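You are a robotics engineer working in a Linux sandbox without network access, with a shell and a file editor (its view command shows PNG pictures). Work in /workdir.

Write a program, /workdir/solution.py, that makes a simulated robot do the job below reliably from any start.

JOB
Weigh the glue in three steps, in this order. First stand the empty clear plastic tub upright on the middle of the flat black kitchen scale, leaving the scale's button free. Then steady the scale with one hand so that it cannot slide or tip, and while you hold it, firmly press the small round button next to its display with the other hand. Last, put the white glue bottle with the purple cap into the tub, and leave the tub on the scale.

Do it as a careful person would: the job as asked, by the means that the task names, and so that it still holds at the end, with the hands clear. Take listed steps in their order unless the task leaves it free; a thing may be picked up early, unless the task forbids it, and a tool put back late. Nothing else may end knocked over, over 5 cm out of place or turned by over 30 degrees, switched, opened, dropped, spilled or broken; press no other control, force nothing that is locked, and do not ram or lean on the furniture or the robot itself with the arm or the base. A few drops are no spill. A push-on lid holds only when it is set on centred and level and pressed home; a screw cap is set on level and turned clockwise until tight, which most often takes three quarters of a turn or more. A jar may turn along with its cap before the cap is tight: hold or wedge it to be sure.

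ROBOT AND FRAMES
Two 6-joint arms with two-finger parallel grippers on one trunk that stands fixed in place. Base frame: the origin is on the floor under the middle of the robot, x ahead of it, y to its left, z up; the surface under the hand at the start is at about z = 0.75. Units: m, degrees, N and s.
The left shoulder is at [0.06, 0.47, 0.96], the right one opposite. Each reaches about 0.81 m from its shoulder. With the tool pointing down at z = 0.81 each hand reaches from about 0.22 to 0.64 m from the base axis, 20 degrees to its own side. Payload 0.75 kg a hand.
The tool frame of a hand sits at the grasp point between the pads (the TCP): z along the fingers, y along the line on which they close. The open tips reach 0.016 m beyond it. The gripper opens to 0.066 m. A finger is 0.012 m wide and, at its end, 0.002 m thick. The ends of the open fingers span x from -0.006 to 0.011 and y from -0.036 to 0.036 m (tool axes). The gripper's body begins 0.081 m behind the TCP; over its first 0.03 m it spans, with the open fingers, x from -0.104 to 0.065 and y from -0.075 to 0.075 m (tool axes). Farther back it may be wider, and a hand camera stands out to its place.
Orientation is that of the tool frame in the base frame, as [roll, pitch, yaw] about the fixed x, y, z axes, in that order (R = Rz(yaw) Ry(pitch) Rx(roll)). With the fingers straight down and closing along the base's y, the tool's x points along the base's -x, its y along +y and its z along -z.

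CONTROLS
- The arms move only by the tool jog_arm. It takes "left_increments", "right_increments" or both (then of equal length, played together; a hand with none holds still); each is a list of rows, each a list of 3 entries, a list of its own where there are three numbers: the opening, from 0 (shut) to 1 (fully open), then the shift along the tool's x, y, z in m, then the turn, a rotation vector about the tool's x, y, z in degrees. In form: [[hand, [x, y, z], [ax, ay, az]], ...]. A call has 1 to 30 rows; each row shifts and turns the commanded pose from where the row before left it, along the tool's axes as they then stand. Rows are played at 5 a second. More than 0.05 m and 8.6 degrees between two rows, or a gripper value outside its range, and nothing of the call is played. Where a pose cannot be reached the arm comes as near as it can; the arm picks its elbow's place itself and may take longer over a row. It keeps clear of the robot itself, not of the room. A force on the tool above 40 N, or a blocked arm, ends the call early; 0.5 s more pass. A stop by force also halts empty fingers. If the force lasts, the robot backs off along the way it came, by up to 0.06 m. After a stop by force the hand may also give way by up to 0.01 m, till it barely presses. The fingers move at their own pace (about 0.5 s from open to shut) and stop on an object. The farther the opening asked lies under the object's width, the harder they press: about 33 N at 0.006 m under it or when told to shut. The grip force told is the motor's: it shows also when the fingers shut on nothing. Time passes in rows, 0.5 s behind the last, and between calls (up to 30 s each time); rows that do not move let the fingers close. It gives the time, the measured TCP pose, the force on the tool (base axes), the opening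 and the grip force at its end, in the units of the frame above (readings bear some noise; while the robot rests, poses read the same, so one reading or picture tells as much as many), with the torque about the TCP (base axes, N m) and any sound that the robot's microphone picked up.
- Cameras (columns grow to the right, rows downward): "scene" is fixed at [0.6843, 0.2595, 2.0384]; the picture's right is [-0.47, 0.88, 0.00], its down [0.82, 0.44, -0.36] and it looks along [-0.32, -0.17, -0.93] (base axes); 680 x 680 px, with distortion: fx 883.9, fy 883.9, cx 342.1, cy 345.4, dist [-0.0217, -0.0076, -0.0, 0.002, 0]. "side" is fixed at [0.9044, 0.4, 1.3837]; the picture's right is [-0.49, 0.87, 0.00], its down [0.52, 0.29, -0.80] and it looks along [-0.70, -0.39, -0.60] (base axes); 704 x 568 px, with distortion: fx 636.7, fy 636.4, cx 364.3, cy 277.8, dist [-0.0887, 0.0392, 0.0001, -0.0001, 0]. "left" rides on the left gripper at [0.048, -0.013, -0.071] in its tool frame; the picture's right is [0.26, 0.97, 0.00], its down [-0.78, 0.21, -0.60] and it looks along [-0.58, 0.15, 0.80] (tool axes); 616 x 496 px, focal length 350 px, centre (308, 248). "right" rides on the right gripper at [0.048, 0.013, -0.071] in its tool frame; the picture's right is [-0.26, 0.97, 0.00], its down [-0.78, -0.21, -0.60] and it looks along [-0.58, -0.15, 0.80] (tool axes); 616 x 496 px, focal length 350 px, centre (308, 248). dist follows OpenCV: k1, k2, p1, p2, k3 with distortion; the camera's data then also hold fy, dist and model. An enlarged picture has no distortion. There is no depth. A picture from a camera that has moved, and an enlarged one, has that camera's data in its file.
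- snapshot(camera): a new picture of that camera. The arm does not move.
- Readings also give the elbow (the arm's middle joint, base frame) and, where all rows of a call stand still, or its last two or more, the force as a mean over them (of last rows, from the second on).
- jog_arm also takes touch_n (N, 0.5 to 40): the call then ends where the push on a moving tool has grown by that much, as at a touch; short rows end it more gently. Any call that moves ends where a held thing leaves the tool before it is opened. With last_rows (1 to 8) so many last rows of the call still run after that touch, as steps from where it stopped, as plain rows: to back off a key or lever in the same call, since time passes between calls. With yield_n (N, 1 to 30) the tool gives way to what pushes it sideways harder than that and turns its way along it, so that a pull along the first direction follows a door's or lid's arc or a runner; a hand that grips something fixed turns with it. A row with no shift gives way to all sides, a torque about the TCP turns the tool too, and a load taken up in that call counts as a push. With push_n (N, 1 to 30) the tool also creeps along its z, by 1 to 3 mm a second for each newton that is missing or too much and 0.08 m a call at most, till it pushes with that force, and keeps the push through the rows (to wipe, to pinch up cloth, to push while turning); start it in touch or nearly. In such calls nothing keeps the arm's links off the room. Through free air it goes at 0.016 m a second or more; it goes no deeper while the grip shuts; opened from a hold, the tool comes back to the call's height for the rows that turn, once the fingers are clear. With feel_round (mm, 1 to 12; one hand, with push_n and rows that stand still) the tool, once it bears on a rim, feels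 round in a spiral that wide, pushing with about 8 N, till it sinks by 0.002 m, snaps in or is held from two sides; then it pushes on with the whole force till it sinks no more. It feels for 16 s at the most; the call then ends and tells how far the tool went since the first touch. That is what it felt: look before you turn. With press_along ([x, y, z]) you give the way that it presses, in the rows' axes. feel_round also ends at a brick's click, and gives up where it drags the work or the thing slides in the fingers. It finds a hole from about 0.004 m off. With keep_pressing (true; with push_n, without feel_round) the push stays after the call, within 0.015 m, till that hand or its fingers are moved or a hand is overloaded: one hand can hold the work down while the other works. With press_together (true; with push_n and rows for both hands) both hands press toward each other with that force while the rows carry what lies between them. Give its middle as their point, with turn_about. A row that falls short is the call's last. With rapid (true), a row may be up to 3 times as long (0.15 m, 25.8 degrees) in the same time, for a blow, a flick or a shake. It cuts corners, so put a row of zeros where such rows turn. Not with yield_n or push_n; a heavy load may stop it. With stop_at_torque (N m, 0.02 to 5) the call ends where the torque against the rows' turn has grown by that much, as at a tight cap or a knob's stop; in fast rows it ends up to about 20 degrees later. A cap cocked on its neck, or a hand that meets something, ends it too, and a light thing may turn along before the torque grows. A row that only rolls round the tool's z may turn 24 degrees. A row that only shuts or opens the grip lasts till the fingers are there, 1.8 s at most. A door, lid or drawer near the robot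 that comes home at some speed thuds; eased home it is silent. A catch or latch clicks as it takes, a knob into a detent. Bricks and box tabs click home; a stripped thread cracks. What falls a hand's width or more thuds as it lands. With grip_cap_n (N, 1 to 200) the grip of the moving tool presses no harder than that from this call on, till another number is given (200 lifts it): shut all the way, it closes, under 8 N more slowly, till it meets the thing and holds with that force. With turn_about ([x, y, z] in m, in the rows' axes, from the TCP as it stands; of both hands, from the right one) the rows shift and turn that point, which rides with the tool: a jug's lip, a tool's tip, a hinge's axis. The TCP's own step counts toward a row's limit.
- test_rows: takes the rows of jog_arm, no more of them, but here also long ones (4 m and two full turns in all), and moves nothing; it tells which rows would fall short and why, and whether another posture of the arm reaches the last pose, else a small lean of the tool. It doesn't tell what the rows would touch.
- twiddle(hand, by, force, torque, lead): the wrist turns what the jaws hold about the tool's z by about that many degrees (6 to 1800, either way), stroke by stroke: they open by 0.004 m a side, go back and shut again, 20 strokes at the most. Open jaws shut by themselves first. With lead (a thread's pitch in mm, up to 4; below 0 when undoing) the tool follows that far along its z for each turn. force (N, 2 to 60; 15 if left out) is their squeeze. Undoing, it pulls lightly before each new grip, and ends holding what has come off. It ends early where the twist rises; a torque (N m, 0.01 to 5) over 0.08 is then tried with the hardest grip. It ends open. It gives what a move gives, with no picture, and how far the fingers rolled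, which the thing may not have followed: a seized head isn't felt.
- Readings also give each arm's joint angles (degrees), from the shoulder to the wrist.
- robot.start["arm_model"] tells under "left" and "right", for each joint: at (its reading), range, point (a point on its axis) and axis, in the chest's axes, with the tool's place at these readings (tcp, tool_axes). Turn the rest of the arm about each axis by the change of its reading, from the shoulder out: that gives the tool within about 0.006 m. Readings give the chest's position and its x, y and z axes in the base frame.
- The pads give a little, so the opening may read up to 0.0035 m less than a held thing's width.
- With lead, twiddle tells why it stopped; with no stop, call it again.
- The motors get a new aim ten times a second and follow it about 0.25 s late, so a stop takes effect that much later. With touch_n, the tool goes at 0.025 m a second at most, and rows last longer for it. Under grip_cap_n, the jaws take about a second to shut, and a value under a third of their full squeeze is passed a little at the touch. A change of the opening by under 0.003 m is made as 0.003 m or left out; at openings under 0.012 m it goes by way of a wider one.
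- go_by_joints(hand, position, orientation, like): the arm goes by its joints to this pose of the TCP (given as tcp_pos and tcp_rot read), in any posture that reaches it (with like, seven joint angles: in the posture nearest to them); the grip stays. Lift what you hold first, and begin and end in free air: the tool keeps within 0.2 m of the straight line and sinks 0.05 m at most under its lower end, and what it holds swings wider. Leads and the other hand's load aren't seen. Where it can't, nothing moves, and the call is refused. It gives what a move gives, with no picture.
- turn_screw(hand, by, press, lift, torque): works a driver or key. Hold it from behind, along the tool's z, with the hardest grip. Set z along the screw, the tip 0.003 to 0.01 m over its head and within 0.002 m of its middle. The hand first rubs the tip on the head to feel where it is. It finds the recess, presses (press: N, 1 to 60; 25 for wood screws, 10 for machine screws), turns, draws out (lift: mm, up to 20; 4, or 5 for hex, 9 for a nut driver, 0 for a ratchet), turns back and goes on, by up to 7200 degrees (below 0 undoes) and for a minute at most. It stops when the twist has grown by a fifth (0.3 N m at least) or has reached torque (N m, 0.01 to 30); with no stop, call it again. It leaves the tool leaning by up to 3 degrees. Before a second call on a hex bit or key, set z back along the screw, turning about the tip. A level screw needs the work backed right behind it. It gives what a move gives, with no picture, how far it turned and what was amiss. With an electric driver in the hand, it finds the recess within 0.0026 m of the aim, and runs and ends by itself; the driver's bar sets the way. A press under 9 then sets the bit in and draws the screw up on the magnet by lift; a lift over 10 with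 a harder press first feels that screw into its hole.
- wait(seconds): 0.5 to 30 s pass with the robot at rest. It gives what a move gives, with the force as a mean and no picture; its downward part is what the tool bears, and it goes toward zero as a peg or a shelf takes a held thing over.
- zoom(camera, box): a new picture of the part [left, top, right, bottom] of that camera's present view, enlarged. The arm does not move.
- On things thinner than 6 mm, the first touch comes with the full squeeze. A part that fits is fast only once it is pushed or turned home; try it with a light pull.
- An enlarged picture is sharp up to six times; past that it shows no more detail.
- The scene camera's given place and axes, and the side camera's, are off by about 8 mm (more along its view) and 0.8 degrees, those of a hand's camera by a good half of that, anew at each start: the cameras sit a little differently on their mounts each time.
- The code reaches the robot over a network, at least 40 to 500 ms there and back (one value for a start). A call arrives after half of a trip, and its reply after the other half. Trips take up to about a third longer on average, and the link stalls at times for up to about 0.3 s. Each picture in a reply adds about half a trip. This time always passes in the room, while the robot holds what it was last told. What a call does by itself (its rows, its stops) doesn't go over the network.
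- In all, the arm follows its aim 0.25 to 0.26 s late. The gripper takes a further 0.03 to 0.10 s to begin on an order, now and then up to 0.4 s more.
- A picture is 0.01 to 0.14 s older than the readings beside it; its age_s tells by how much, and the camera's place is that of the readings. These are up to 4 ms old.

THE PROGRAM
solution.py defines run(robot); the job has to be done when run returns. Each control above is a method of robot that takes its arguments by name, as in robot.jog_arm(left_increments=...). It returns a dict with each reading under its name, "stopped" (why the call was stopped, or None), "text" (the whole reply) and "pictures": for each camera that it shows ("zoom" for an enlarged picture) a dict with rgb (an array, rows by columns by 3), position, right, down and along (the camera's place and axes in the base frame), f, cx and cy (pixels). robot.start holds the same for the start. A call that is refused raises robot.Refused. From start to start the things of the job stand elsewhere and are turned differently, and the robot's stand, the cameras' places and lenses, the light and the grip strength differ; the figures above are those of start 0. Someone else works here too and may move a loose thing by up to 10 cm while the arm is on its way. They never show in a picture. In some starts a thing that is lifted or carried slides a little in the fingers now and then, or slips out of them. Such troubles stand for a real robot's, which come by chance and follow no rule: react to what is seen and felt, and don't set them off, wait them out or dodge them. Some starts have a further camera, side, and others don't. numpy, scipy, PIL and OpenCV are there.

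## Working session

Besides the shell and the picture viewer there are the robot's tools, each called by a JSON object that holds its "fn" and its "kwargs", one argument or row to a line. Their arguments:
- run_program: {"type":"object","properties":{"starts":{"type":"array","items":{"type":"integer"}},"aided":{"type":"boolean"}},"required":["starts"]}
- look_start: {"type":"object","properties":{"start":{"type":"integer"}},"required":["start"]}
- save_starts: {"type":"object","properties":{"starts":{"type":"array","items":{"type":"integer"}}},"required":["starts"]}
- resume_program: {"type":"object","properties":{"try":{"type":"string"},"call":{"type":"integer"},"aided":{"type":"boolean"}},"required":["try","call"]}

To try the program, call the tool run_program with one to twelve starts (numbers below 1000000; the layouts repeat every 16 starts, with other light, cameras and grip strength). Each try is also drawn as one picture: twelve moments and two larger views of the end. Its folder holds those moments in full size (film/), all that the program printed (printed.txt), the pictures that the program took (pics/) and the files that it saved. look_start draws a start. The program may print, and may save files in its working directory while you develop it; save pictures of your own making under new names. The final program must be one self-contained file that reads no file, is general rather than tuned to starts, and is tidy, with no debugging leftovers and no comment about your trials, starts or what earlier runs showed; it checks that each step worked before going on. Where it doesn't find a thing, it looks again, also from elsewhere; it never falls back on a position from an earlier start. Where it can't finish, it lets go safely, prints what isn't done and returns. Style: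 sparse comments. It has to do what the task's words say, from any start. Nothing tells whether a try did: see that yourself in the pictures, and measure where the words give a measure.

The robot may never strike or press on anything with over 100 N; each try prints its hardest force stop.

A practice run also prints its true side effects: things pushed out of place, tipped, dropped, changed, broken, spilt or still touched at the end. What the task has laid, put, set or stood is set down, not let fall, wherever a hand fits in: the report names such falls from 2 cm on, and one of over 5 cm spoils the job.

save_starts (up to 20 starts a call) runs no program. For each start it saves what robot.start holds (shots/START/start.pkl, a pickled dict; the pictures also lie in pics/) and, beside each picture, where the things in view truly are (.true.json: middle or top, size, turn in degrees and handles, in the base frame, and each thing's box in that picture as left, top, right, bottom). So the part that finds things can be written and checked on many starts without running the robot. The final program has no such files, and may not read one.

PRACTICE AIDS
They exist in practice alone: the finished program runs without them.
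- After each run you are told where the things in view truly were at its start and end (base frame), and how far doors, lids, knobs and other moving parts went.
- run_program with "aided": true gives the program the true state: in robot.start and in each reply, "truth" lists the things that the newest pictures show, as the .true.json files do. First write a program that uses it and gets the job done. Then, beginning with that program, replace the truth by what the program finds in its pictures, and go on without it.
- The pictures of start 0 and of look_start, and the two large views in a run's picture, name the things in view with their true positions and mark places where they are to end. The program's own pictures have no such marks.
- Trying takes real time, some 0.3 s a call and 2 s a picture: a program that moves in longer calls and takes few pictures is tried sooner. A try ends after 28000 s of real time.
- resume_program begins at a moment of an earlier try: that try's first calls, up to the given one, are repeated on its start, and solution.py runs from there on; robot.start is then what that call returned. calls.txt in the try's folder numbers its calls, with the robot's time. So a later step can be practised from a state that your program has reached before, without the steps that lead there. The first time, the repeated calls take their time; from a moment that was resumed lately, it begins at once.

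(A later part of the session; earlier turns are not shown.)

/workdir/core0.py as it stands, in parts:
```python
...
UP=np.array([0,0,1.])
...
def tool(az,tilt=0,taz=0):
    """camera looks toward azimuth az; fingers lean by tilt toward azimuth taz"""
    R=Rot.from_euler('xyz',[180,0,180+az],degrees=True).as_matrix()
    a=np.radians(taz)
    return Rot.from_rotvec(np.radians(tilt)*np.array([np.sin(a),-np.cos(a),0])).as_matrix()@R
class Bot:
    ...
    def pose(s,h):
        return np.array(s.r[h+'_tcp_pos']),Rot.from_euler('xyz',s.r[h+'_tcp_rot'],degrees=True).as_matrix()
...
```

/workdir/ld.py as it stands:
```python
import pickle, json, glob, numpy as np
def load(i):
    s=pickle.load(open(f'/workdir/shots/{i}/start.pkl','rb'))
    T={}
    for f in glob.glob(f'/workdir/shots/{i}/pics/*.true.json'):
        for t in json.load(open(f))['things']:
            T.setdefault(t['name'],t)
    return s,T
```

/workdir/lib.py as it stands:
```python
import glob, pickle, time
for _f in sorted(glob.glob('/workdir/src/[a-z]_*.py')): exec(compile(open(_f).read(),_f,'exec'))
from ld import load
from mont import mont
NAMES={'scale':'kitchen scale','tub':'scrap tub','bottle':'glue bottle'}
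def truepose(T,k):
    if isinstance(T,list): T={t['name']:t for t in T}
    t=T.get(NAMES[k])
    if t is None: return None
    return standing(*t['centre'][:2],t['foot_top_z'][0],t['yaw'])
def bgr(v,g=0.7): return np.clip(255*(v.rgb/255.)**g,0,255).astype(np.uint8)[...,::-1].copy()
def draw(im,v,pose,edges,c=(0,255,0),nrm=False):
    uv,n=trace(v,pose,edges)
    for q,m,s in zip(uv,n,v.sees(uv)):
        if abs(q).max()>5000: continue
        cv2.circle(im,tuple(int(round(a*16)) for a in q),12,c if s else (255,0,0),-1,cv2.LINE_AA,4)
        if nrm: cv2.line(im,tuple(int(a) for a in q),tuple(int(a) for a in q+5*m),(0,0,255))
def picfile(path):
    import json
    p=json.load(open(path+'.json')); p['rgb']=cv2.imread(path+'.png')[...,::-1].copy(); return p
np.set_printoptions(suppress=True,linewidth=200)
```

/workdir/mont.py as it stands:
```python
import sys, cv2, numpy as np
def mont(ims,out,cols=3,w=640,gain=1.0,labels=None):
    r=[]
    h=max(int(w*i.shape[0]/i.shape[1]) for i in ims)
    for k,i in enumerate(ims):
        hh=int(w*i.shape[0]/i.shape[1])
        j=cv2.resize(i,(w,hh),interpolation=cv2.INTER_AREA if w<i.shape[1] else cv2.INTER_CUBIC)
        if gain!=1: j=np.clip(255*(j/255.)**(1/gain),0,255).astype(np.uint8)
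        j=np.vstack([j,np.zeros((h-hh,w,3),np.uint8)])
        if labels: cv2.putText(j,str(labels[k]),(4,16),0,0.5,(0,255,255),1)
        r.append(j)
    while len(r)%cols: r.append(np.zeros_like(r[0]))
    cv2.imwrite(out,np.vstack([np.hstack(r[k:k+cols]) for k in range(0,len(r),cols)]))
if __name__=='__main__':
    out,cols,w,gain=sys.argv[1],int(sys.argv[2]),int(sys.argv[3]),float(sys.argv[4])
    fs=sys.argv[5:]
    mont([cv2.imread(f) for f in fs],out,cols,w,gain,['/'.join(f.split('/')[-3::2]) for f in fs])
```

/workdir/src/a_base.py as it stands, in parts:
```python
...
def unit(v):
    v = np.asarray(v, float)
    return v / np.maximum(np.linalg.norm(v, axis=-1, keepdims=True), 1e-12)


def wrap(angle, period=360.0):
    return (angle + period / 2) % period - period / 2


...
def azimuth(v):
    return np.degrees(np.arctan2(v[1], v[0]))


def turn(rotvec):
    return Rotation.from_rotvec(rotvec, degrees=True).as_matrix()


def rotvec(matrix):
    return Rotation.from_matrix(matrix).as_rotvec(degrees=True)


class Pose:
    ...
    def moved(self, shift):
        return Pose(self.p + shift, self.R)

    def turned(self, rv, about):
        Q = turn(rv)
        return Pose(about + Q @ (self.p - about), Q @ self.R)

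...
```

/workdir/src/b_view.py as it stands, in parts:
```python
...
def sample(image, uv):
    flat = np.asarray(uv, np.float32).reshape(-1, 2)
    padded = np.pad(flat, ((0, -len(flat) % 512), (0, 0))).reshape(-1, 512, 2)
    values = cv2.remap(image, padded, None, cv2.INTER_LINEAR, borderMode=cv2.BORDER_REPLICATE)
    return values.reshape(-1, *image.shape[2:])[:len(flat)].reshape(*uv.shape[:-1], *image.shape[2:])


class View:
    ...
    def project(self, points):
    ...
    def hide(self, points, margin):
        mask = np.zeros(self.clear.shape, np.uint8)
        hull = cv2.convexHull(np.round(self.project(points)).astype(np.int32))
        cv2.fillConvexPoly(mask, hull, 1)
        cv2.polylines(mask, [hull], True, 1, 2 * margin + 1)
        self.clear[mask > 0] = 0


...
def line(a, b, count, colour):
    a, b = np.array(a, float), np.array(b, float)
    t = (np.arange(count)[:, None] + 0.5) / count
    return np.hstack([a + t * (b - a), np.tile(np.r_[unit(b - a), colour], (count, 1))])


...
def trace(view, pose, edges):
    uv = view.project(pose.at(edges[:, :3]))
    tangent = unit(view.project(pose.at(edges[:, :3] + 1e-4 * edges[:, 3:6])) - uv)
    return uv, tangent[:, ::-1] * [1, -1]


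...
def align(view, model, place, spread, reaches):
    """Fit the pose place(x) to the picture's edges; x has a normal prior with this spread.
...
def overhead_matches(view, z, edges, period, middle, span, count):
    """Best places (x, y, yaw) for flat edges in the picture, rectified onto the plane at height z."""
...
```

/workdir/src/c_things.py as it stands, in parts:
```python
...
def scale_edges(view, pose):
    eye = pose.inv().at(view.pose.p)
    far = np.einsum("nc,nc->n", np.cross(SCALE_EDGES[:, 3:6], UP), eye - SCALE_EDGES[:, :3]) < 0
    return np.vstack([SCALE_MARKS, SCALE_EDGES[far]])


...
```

View /workdir/m0.png

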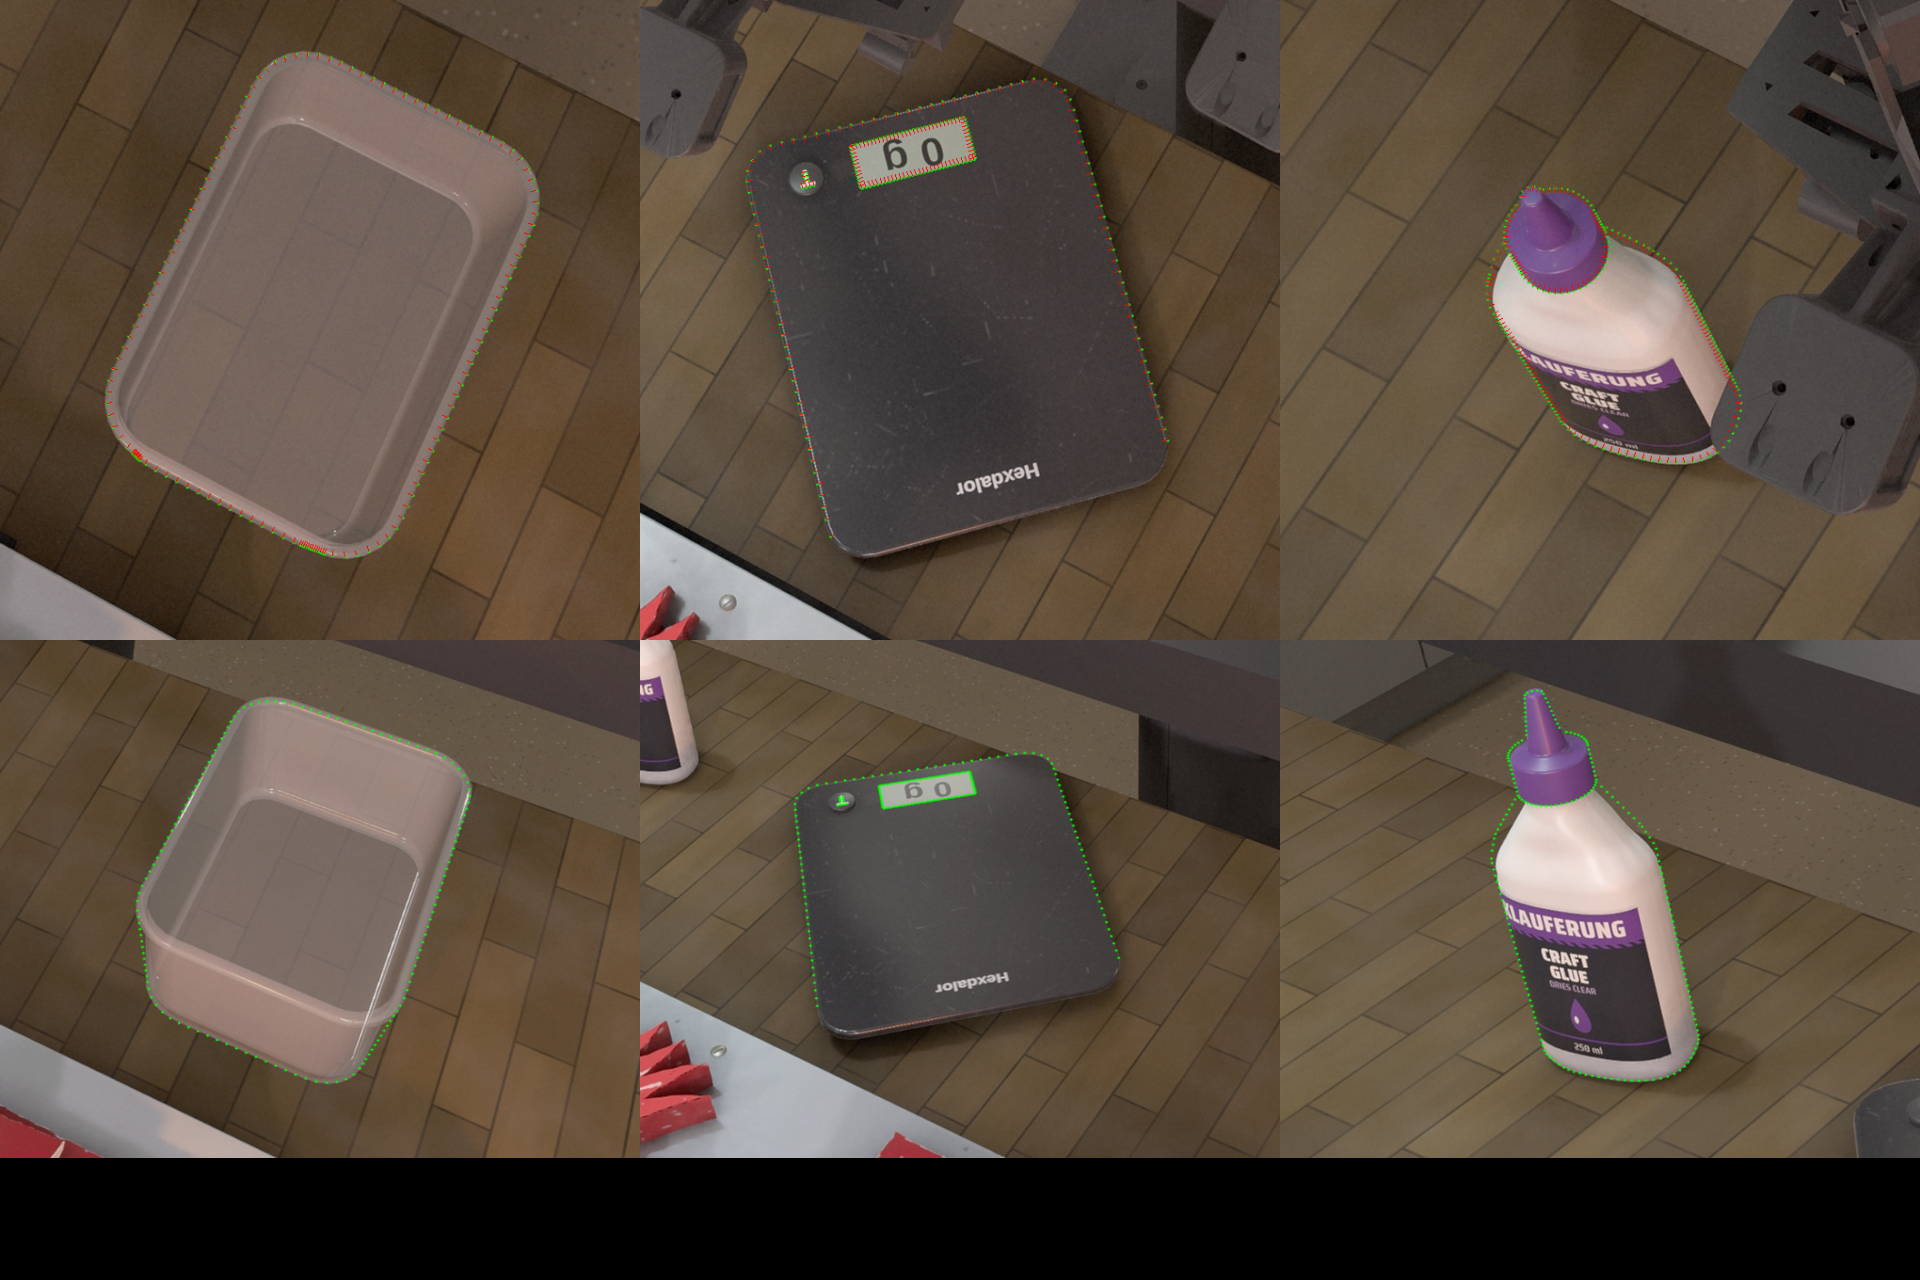

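```bash
cd /workdir; cat > src/d_camera.py <<'E'
# ---------------------------------------------------------------- hand cameras

FULL = 0.066
TIP = np.array([0.0034, 0.0, 0.016])


def nominal_mount(hand):
    s = SIDE[hand]
    axes = np.array([[0.256 * s, 0.9667, 0], [-0.7757, 0.2057 * s, -0.5967], [-0.5768, 0.1528 * s, 0.8025]])
    return Pose([0.048, -0.0127 * s, -0.0703], Rotation.from_matrix(axes.T).as_matrix())


def finger_edges(opening):
    near, far = np.array([0.0085, 0.0004, 0.0162]), np.array([-0.0016, -0.0003, 0.0162])
    edges = np.vstack([line(near, near + 0.035 * np.array([0.202, 0.434, -1]), 24, ANY),
                       line(far, far + 0.05 * np.array([-0.351, 0.096, -1]), 24, ANY),
                       line([near[0], far[1], far[2]], far, 8, ANY)])
    edges[:, 1] += opening / 2
    return np.vstack([edges, edges * [1, -1, 1, 1, -1, 1, 1, 1, 1]])


def hide_fingers(view, tool, opening):
    blade = [[0.0085, 0, 0.0165], [-0.0016, 0, 0.0165], [0.020, 0.005, -0.04], [0.020, 0.026, -0.04],
             [-0.0215, 0.005, -0.04], [-0.0215, 0.026, -0.04]]
    root = [[x, y, z] for x in (-0.02, 0.022) for y in (0.003, 0.04) for z in (-0.034, -0.05)]
    for part in (blade, root):
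        for s in (1, -1):
            view.hide(tool.at((np.array(part) + [0, opening / 2, 0]) * [1, s, 1]), 4)


def calibrate_mount(hand, shots):
    """The camera's true place on the gripper, from the open fingers' outline in (picture, opening) pairs."""
    nominal = nominal_mount(hand)
    across = np.arange(-0.01, 0.0101, 0.0005)
    shifts = np.stack(np.meshgrid(across, across, np.arange(-0.022, 0.0221, 0.002)), -1).reshape(-1, 3) @ nominal.R.T
    views, score = [], 0
    for picture, opening in shots:
        view, edges = View(picture), finger_edges(opening)[::2]
        view.pose = nominal
        gy, gx = np.gradient(np.log(view.smooth + 6), axis=(0, 1))
        xx, yy, xy = (cv2.GaussianBlur(g.sum(2), (0, 0), 1.2) for g in (gx * gx, gy * gy, gx * gy))
        grain = np.dstack([xx - yy, 2 * xy]) / (xx + yy + 0.03 ** 2)[..., None]
        nx, ny = trace(view, Pose(), edges)[1].T
        uv = view.project(edges[None, :, :3] - shifts[:, None])
        score = score + (sample(grain, uv) * np.c_[nx * nx - ny * ny, 2 * nx * ny]).sum(2).mean(1)
        views.append((view, finger_edges(opening)))
    start = Pose(-shifts[score.argmax()])

    def place(x):
        return start.turned(x[3:], nominal.p).moved(x[:3])

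    fits = [align(view, lambda *_: edges, place, [0.003] * 3 + [0.4] * 3, (5, 3, 2, 1.5, 1.5)) for view, edges in views]
    weights = np.array([found for _, found, _ in fits]) ** 4 + 1e-9
    return place(np.average([x for x, _, _ in fits], 0, weights)).inv() @ nominal, max(found for _, found, _ in fits)


def hand_view(hand, picture, mount, opening):
    view = View(picture)
    view.tool = view.pose @ nominal_mount(hand).inv()
    view.pose = view.tool @ mount
    hide_fingers(view, view.tool, opening)
    return view


E
cat > t2.py <<'E'
exec(open('lib.py').read())
ims=[]
for i in (0,1,3,8):
    s,T=load(i); L=pickle.load(open(f'runs/003_start{i}/log.pkl','rb')); P=truepose(T,'scale')
    for h in SIDE:
        t=time.time()
        sh=[(s['pictures'][h],.066)]+[(l['pic'],.066) for l in L if l['cam']==h and l['tag'] in 'a']
        mount,q=calibrate_mount(h,sh)
        print(i,h,'mount',np.round((mount.p-nominal_mount(h).p)*1e3,1),[np.round((calibrate_mount(h,[x])[0].p-mount.p)*1e3,1) for x in sh],round(q,2))
        for l in L:
            if l['cam']!=h or l['tag'] in('a0.5','a0.0'): continue
            v=hand_view(h,l['pic'],mount,l['read'][h+'_opening'])
            best=None
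            for c in overhead_matches(v,0.768,np.vstack([SCALE_MARKS,SCALE_EDGES]),360,P.p,(.06,.06),2):
                c=c.moved(UP*.75)
                place=lambda x: c.turned(x[3:],v.tool.p).moved(x[:3])
                x,a,b=align(v,scale_edges,place,[.02,.02,.01,4,4,5],(20,14,10,6,4,3,2,2))
                if best is None or a>best[1]: best=(place(x),a,b)
            Q,a,b=best
            true=P@Q.inv()@v.tool
            print('   ',l['tag'],'true-read mm',np.round((true.p-v.tool.p)*1e3,1),'world deg',np.round(rotvec(true.R@v.tool.R.T),1),'tool deg',np.round(rotvec(v.tool.R.T@true.R),1),round(a,2),round(b,2))
            im=bgr(v); im[v.clear<1,0]=120; draw(im,v,Q,scale_edges(v,Q)); ims.append(im)
mont(ims[:10]+ims[-2:],'m0.png',4,480)
E
time python3 t2.py
```

```text
0 left mount [-2.8 -1.5  0.5] [array([-0. ,  0.1, -0. ]), array([ 0. , -0.1,  0. ])] 0.87
    a true-read mm [-4.1 -1.2  4. ] world deg [-1.3  1.  -1.6] tool deg [ 1.6 -0.5  1.6] 0.97 0.87
    b true-read mm [-6.9  0.8  1.5] world deg [-2.   0.3 -1.5] tool deg [2.  0.3 1.5] 0.9 0.53
    c true-read mm [-2.3 -0.6  3. ] world deg [-1.9  0.1 -1. ] tool deg [1.9 0.3 0.9] 0.92 0.68
    d true-read mm [ 1.4 -0.8  6.2] world deg [-0.8 -0.5 -0.3] tool deg [ 0.8 -0.3  0.5] 0.95 0.84
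    e true-read mm [  99.3 -128.3   -8.7] world deg [  -4.9    4.3 -179.1] tool deg [ 55.1  -2.7 170.5] 0.53 0.73
0 right mount [ 4.5  1.2 -6.1] [array([-0. , -0.1, -0. ]), array([0. , 0.1, 0. ])] 0.95
    a true-read mm [-2.  -4.9 -0.8] world deg [0.2 0.1 2.1] tool deg [-0.2 -0.1 -2.1] 0.97 0.95
    b true-read mm [-2.8 -3.8  0.6] world deg [ 0.  -0.   1.9] tool deg [-0.  -0.  -1.9] 0.98 0.72
    c true-read mm [-2.8 -2.7  0.7] world deg [ 0.1 -0.5  2. ] tool deg [-0.1  0.1 -2. ] 0.97 0.7
    d true-read mm [-2.  -0.8  1.4] world deg [0.5 0.  2.3] tool deg [-0.5  1.2 -2. ] 0.95 0.59
    e true-read mm [-0.4 -3.2  0.9] world deg [-0.3  0.4  2. ] tool deg [-0.7  0.4 -1.9] 0.95 0.88
1 left mount [-6.2  3.   2.9] [array([ 0. ,  0.1, -0. ]), array([-0. , -0.1,  0.1])] 0.94
    a true-read mm [ 161.2 -254.1   -2.3] world deg [  3.6  -3.7 177.9] tool deg [  -5.1    0.5 -177.9] 0.43 0.87
    b true-read mm [ 3.   6.1 -0.2] world deg [ 1.3 -1.9 -0.6] tool deg [-1.3 -1.9  0.6] 0.61 0.11
    c true-read mm [-2.2 -0.6 -2.2] world deg [ 2.  -1.7 -1. ] tool deg [-2.  -1.3  1.4] 0.88 0.66
    d true-read mm [-10.1  -5.5  -4. ] world deg [ 2.8 -1.3 -2.6] tool deg [-2.8  0.2  2.9] 0.89 0.9
    e true-read mm [-2.3 -3.9  1.8] world deg [ 2.8 -2.  -1.3] tool deg [-2.8  1.   2.1] 0.9 0.51
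1 right mount [ 4.   5.6 -6.3] [array([ 0. , -0.1,  0. ]), array([-0. ,  0.2, -0. ])] 0.89
    a true-read mm [-4.1  1.8 -3.4] world deg [-1.  -3.4 -1.8] tool deg [ 3.2 -1.4  1.8] 0.96 0.92
    b true-read mm [-3.7  1.2 -2.3] world deg [-0.7 -3.  -1.8] tool deg [ 0.7 -3.   1.9] 0.97 0.75
    c true-read mm [-2.5  3.6 -1.4] world deg [-1.5 -1.  -1. ] tool deg [ 1.5 -1.3  0.7] 0.97 0.68
    d true-read mm [-6.6  2.1 -2.6] world deg [-1.  -0.7 -0.4] tool deg [ 1.  -0.8 -0. ] 0.92 0.7
    e true-read mm [-3.9  3.6 -0.1] world deg [-0.3 -1.8 -0.8] tool deg [ 1.7 -0.9  0.3] 0.91 0.83
3 left mount [ 4.6  5.4 -1.6] [array([-0.,  0., -0.]), array([ 0., -0.,  0.])] 0.96
    a true-read mm [-6.1  2.2  1.5] world deg [-3.3  2.6  2.2] tool deg [ 4.  -1.1 -2.2] 0.98 0.97
    b true-read mm [-4.8  4.   0.9] world deg [-3.9  2.7  2.3] tool deg [ 3.9  2.7 -2.3] 0.98 0.69
    c true-read mm [-1.   2.2  5.7] world deg [-2.9  2.7  3.3] tool deg [ 2.9  1.8 -3.9] 0.97 0.72
    d true-read mm [5.1 4.  6.6] world deg [-2.7  2.2  4.1] tool deg [ 2.7 -0.2 -4.6] 0.98 0.8
    e true-read mm [-0.7  4.2  2.8] world deg [-3.   2.5  3.4] tool deg [ 2.8 -1.  -4.3] 0.92 0.83
3 right mount [ 0.6  3.2 -4.3] [array([ 0. , -0.1, -0.1]), array([-1.8, -4.7,  6.8])] 0.93
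    a true-read mm [-5.3  7.3  2.1] world deg [ 0.8 -1.7  3.2] tool deg [ 0.9 -1.7 -3.2] 0.97 0.64
    b true-read mm [-4.4  4.8 -5.9] world deg [ 2.2 -1.9  3.3] tool deg [-2.2 -1.9 -3.3] 0.98 0.44
    c true-read mm [-3.8  4.8 -2.7] world deg [ 2.1 -2.6  2.8] tool deg [-2.1 -1.7 -3.4] 0.93 0.73
    d true-read mm [-3.4  3.8  0.3] world deg [ 0.1 -3.9  1.8] tool deg [-0.1 -2.5 -3.5] 0.91 0.96
    e true-read mm [-5.7  6.1  1.9] world deg [ 0.4 -2.5  3. ] tool deg [ 1.  -1.8 -3.3] 0.96 0.73
8 left mount [-1.4 -0.7  1.1] [array([-0.,  0., -0.]), array([ 0., -0.,  0.])] 0.97
    a true-read mm [-3.3  3.9 -1.8] world deg [ 1.  -0.7 -2. ] tool deg [-1.1  0.4  2.1] 0.91 0.83
    b true-read mm [-0.3  3.9  0.2] world deg [ 1.  -0.1 -2.1] tool deg [-1.  -0.1  2.1] 0.96 0.54
    c true-read mm [2.  3.4 0.2] world deg [ 0.9  0.2 -2.6] tool deg [-0.9  0.9  2.4] 0.96 0.66
    d true-read mm [-2.5  1.1 -1.3] world deg [ 0.9 -1.2 -2.7] tool deg [-0.9  0.4  2.9] 0.9 0.82
    e true-read mm [-0.6  3.4 -0. ] world deg [ 1.5 -0.6 -2.3] tool deg [-0.7  0.9  2.5] 0.91 0.8
8 right mount [2.5 0.4 4.7] [array([-0. , -0.1, -0.1]), array([0. , 0.1, 0.1])] 0.92
    a true-read mm [-4.8 -2.5  1.1] world deg [-0.3  2.1 -0.4] tool deg [-1.4  1.6  0.4] 0.94 0.73
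    b true-read mm [-4.6 -4.6 -1. ] world deg [ 0.5  1.8 -0.6] tool deg [-0.5  1.8  0.6] 0.95 0.68
    c true-read mm [ 0.7 -7.4 -2.1] world deg [ 2.   2.7 -0.5] tool deg [-2.   2.5  1.2] 0.92 0.77
    d true-read mm [ 0.7 -2.3  2.8] world deg [ 0.9  2.2 -0.8] tool deg [-0.9  1.5  1.8] 0.85 0.97
    e true-read mm [-0.2 -6.1  0.6] world deg [-0.1  2.4 -1.3] tool deg [-1.4  1.7  1.7] 0.92 0.78
real	0m19.823s
user	0m15.934s
sys	0m2.675s
```

View /workdir/m0.png

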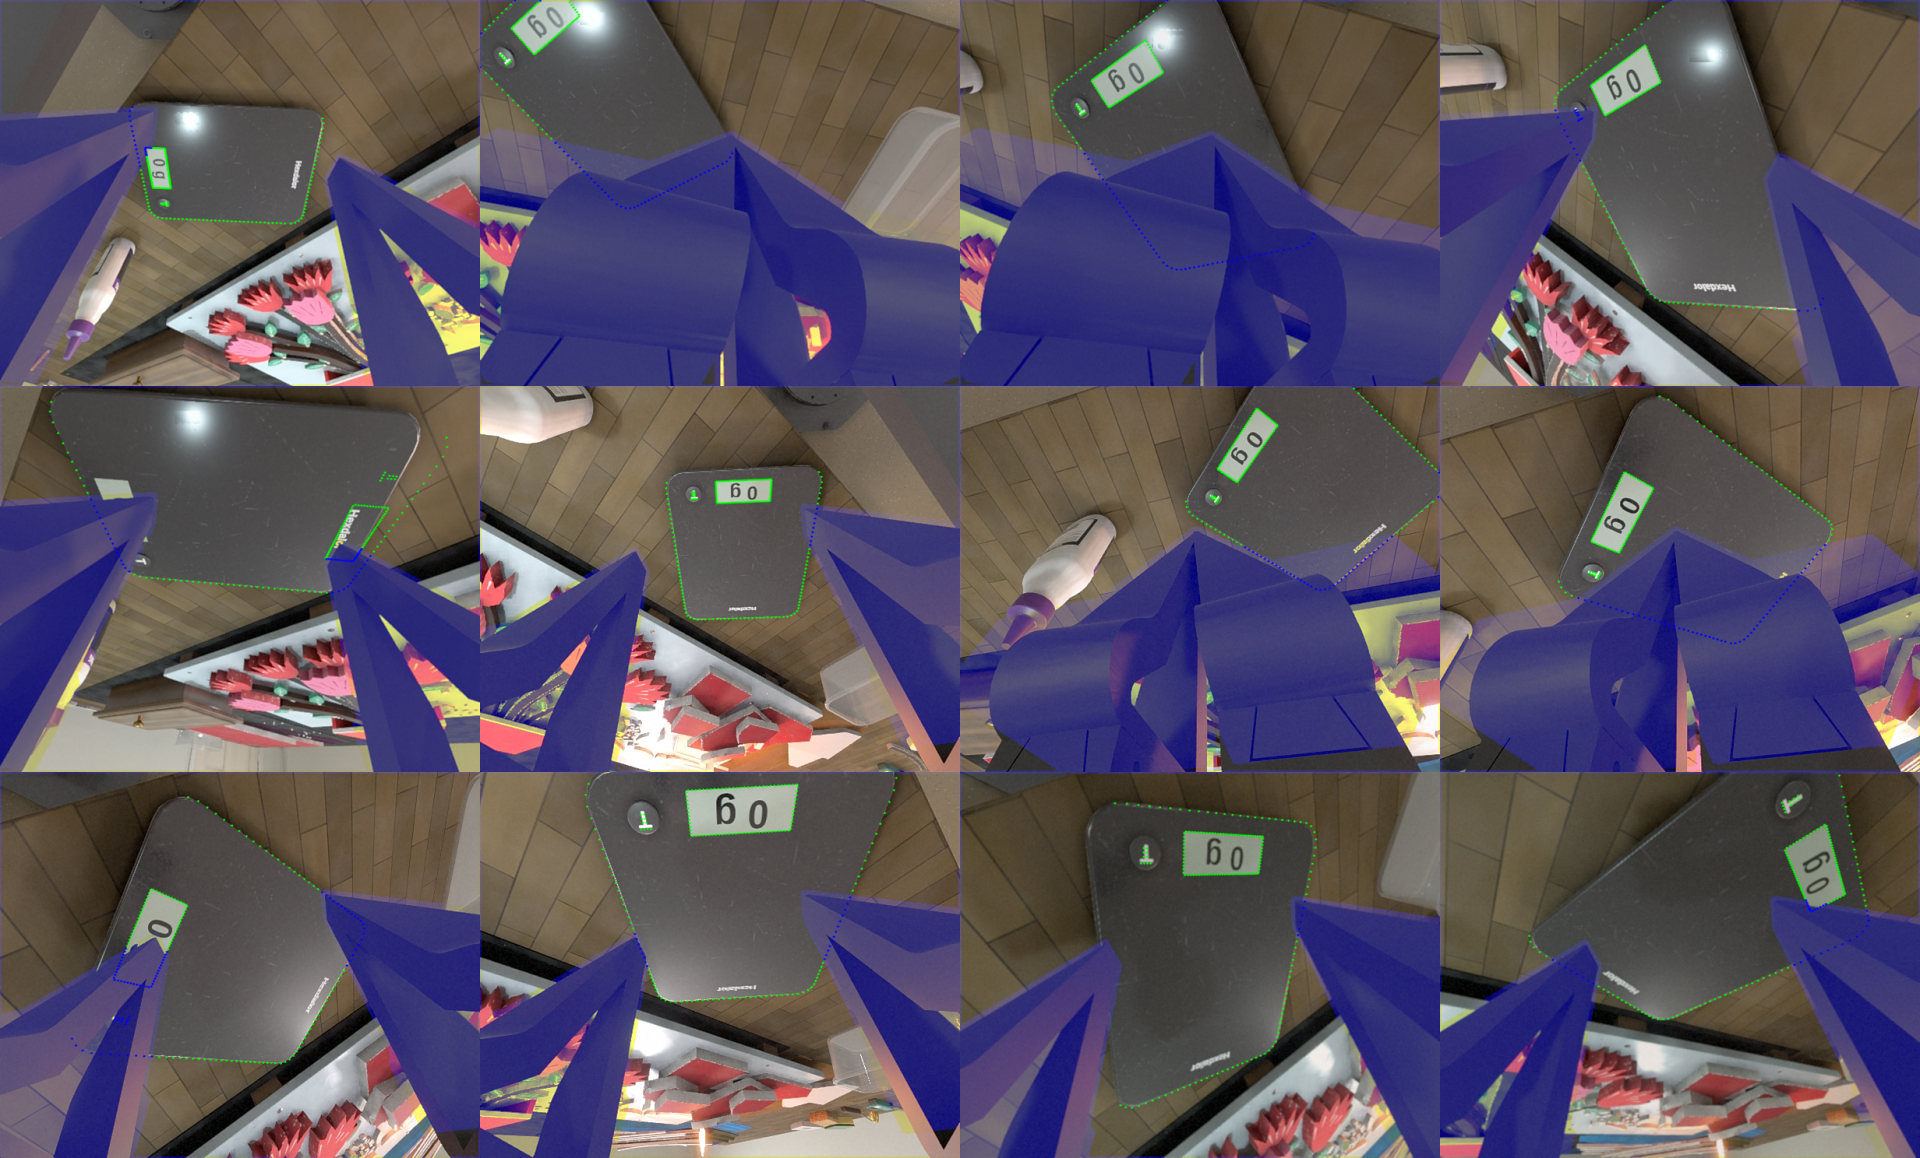

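```bash
cd /workdir
cat > src/e_arm.py <<'E'
# ---------------------------------------------------------------- arm geometry

SHOULDER = {hand: np.array([0.06, 0.47 * s, 0.96]) for hand, s in SIDE.items()}
UPPER_ARM, FOREARM, WRIST = 0.306, 0.300, 0.200
DOWN = np.diag([-1.0, 1.0, -1.0])


def hand_axes(facing, forward=0.0, leftward=0.0):
    """Tool axes with the camera facing this azimuth and the fingers leaning forward and to its left."""
    return turn(UP * facing) @ turn([leftward, -forward, 0]) @ DOWN


def hand_angles(R):
    top = -R[:, 2]
    swing = unit(np.cross(UP, top)) * np.degrees(np.arccos(np.clip(top[2], -1, 1)))
    facing = azimuth((turn(swing).T @ R @ DOWN)[:, 0])
    lean = turn(-UP * facing) @ swing
    return np.array([facing, -lean[1], lean[0]])


def posture(hand, tool):
    """Elbow, wrist and strain of the arm at this tool pose; a strain over 1 is out of reach."""
    wrist = tool.at([0, 0, -WRIST])
    span = wrist - SHOULDER[hand]
    length, out = np.linalg.norm(span), unit(span)
    across = unit(np.cross(UP, out))
    along = min((UPPER_ARM ** 2 - FOREARM ** 2 + length ** 2) / (2 * length), UPPER_ARM)
    elbow = SHOULDER[hand] + along * out + np.sqrt(UPPER_ARM ** 2 - along ** 2) * np.cross(out, across)
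    fore, fingers = unit(wrist - elbow), tool.R[:, 2]
    hinge = unit(np.cross(fore, fingers))
    bend = np.degrees(np.arccos(np.clip(fore @ fingers, -1, 1)))
    roll = np.degrees(np.arccos(np.clip(hinge @ across, -1, 1)))
    spin = np.degrees(np.arccos(np.clip(hinge @ tool.R[:, 1], -1, 1)))
    strain = max((length - 0.49) / 0.102, (0.26 - length) / 0.08, (bend - 95) / 24, (40 - bend) / 24,
                 (roll - 60) / 70, (spin - 90) / 72, 0)
    return elbow, wrist, strain


def glide(hand, a, b, step, swing, pivot=(0, 0, 0)):
    """Poses from a to b; the tool point `pivot` goes straight and the wrist never spins through its limit."""
    def angles(tool):
        values, arm = hand_angles(tool.R), azimuth(tool.at([0, 0, -WRIST]) - SHOULDER[hand])
        return np.r_[arm + wrap(values[0] - arm), values[1:]]

    first, last, start, end = angles(a), angles(b), a.at(pivot), b.at(pivot)
    angle = np.linalg.norm(last - first)
    way = np.linalg.norm(end - start) + np.radians(angle) * np.linalg.norm(pivot)
    count = int(np.ceil(max(way / step, angle / swing, 1)))
    poses = []
    for t in np.arange(1, count + 1) / count:
        R = hand_axes(*(first + t * (last - first)))
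        poses.append(Pose(start + t * (end - start) - R @ pivot, R))
    return poses


class Block:
    def __init__(self, low, high, pose=Pose()):
        self.pose, self.half = pose @ Pose(np.add(low, high) / 2), abs(np.subtract(high, low)) / 2

    def gap(self, points):
        beyond = abs((points - self.pose.p) @ self.pose.R) - self.half
        return (np.linalg.norm(np.maximum(beyond, 0), axis=-1) + np.minimum(beyond.max(-1), 0)).min()

    def skin(self, spacing):
        ticks = [np.linspace(-h, h, int(np.ceil(2 * h / spacing)) + 1) for h in self.half]
        grid = np.stack(np.meshgrid(*ticks), -1).reshape(-1, 3)
        return self.pose.at(grid[(abs(grid) > self.half - 1e-9).any(1)])

    def placed(self, pose):
        return Block(-self.half, self.half, pose @ self.pose)


def gap(points, blocks):
    return min((block.gap(points) for block in blocks), default=1.0)


GRIPPER = [Block([-0.030, -0.075, -0.112], [0.034, 0.075, -0.081]),
           Block([-0.104, -0.026, -0.140], [-0.050, 0.026, -0.081]),
           Block([-0.060, -0.015, -0.135], [-0.020, 0.015, -0.100]),
           Block([0.034, -0.026, -0.105], [0.068, 0.026, -0.070]),
           Block([-0.032, -0.034, -0.225], [0.032, 0.034, -0.112])]
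GRIPPER_SKIN = np.vstack([block.skin(0.016) for block in GRIPPER])
PLATFORM = Block([-0.3, -0.62, 0.76], [0.19, 0.62, 0.835])


def finger_blocks(opening):
    slices = [(0.016, -0.002, -0.008, 0.012, 0.008), (-0.002, -0.02, -0.014, 0.016, 0.016),
              (-0.02, -0.04, -0.021, 0.021, 0.025), (-0.04, -0.081, -0.027, 0.027, 0.036)]
    return [Block([back, s * opening / 2, low], [front, s * (opening / 2 + thick), high])
            for high, low, back, front, thick in slices for s in (1, -1)]


def hand_skin(opening):
    return np.vstack([GRIPPER_SKIN] + [block.skin(0.016) for block in finger_blocks(opening)[2:]])


def hand_blocks(hand, tool, opening):
    elbow, wrist, _ = posture(hand, tool)
    blocks = [block.placed(tool) for block in GRIPPER + finger_blocks(opening)]
    for a, b in ((SHOULDER[hand] - 0.13 * UP, SHOULDER[hand]), (SHOULDER[hand], elbow), (elbow, wrist)):
        axes = Rotation.align_vectors([b - a], [UP])[0].as_matrix()
        blocks.append(Block([-0.04, -0.04, -0.03], [0.04, 0.04, np.linalg.norm(b - a) + 0.03], Pose(a, axes)))
    return blocks


E
cat > t3.py <<'E'
exec(open('lib.py').read())
ims=[]
for i,cam,h in [(13,'side','left'),(13,'side','right'),(15,'side','right'),(6,'scene','left'),(5,'scene','left'),(1,'scene','right'),(11,'side','right'),(6,'side','left')]:
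    s,T=load(i); v=View(s['pictures'][cam])
    t=Pose(s[h+'_tcp_pos'],Rotation.from_euler('xyz',s[h+'_tcp_rot'],degrees=True).as_matrix())
    print(np.round(posture(h,t)[0]-s[h+'_elbow'],3),np.round(hand_angles(t.R),1),posture(h,t)[2])
    c=v.project(t.at([0,0,-0.08])); r=0.17*v.f[0]/np.linalg.norm(t.p-v.pose.p); k=240/r
    im=cv2.warpAffine(bgr(v,0.5),np.array([[k,0,240-k*c[0]],[0,k,240-k*c[1]]]),(480,480),flags=cv2.INTER_CUBIC)
    for b in hand_blocks(h,t,0.066)[:-3]:
        hull=cv2.convexHull(((v.project(b.skin(1))-c)*k+240).astype(np.int32)); cv2.polylines(im,[hull],True,(0,255,0),1)
    ims.append(im)
mont(ims,'m0.png',4,480)
print(hand_angles(hand_axes(100,30,-10)))
E
python3 t3.py
```

```text
[ 0. -0. -0.] [-0.  -0.3  0.2] 0
[-0.  0.  0.] [ 0.2 -0.4 -0.7] 0.7596299922478496
[ 0.  0. -0.] [ 0.  -0.3 -0.7] 0.5984999446610364
[-0.001 -0.    -0.   ] [-0.2 -0.5  0.4] 0
[ 0.  0. -0.] [-0.1 -0.5  0.5] 0.4007386475030212
[ 0.  0. -0.] [ 0.1 -0.4 -0.5] 0
[ 0.    -0.     0.002] [ 0.2 -0.5 -0.7] 1.1256696717913177
[-0.001 -0.    -0.   ] [-0.2 -0.5  0.4] 0
[100.  30. -10.]
```

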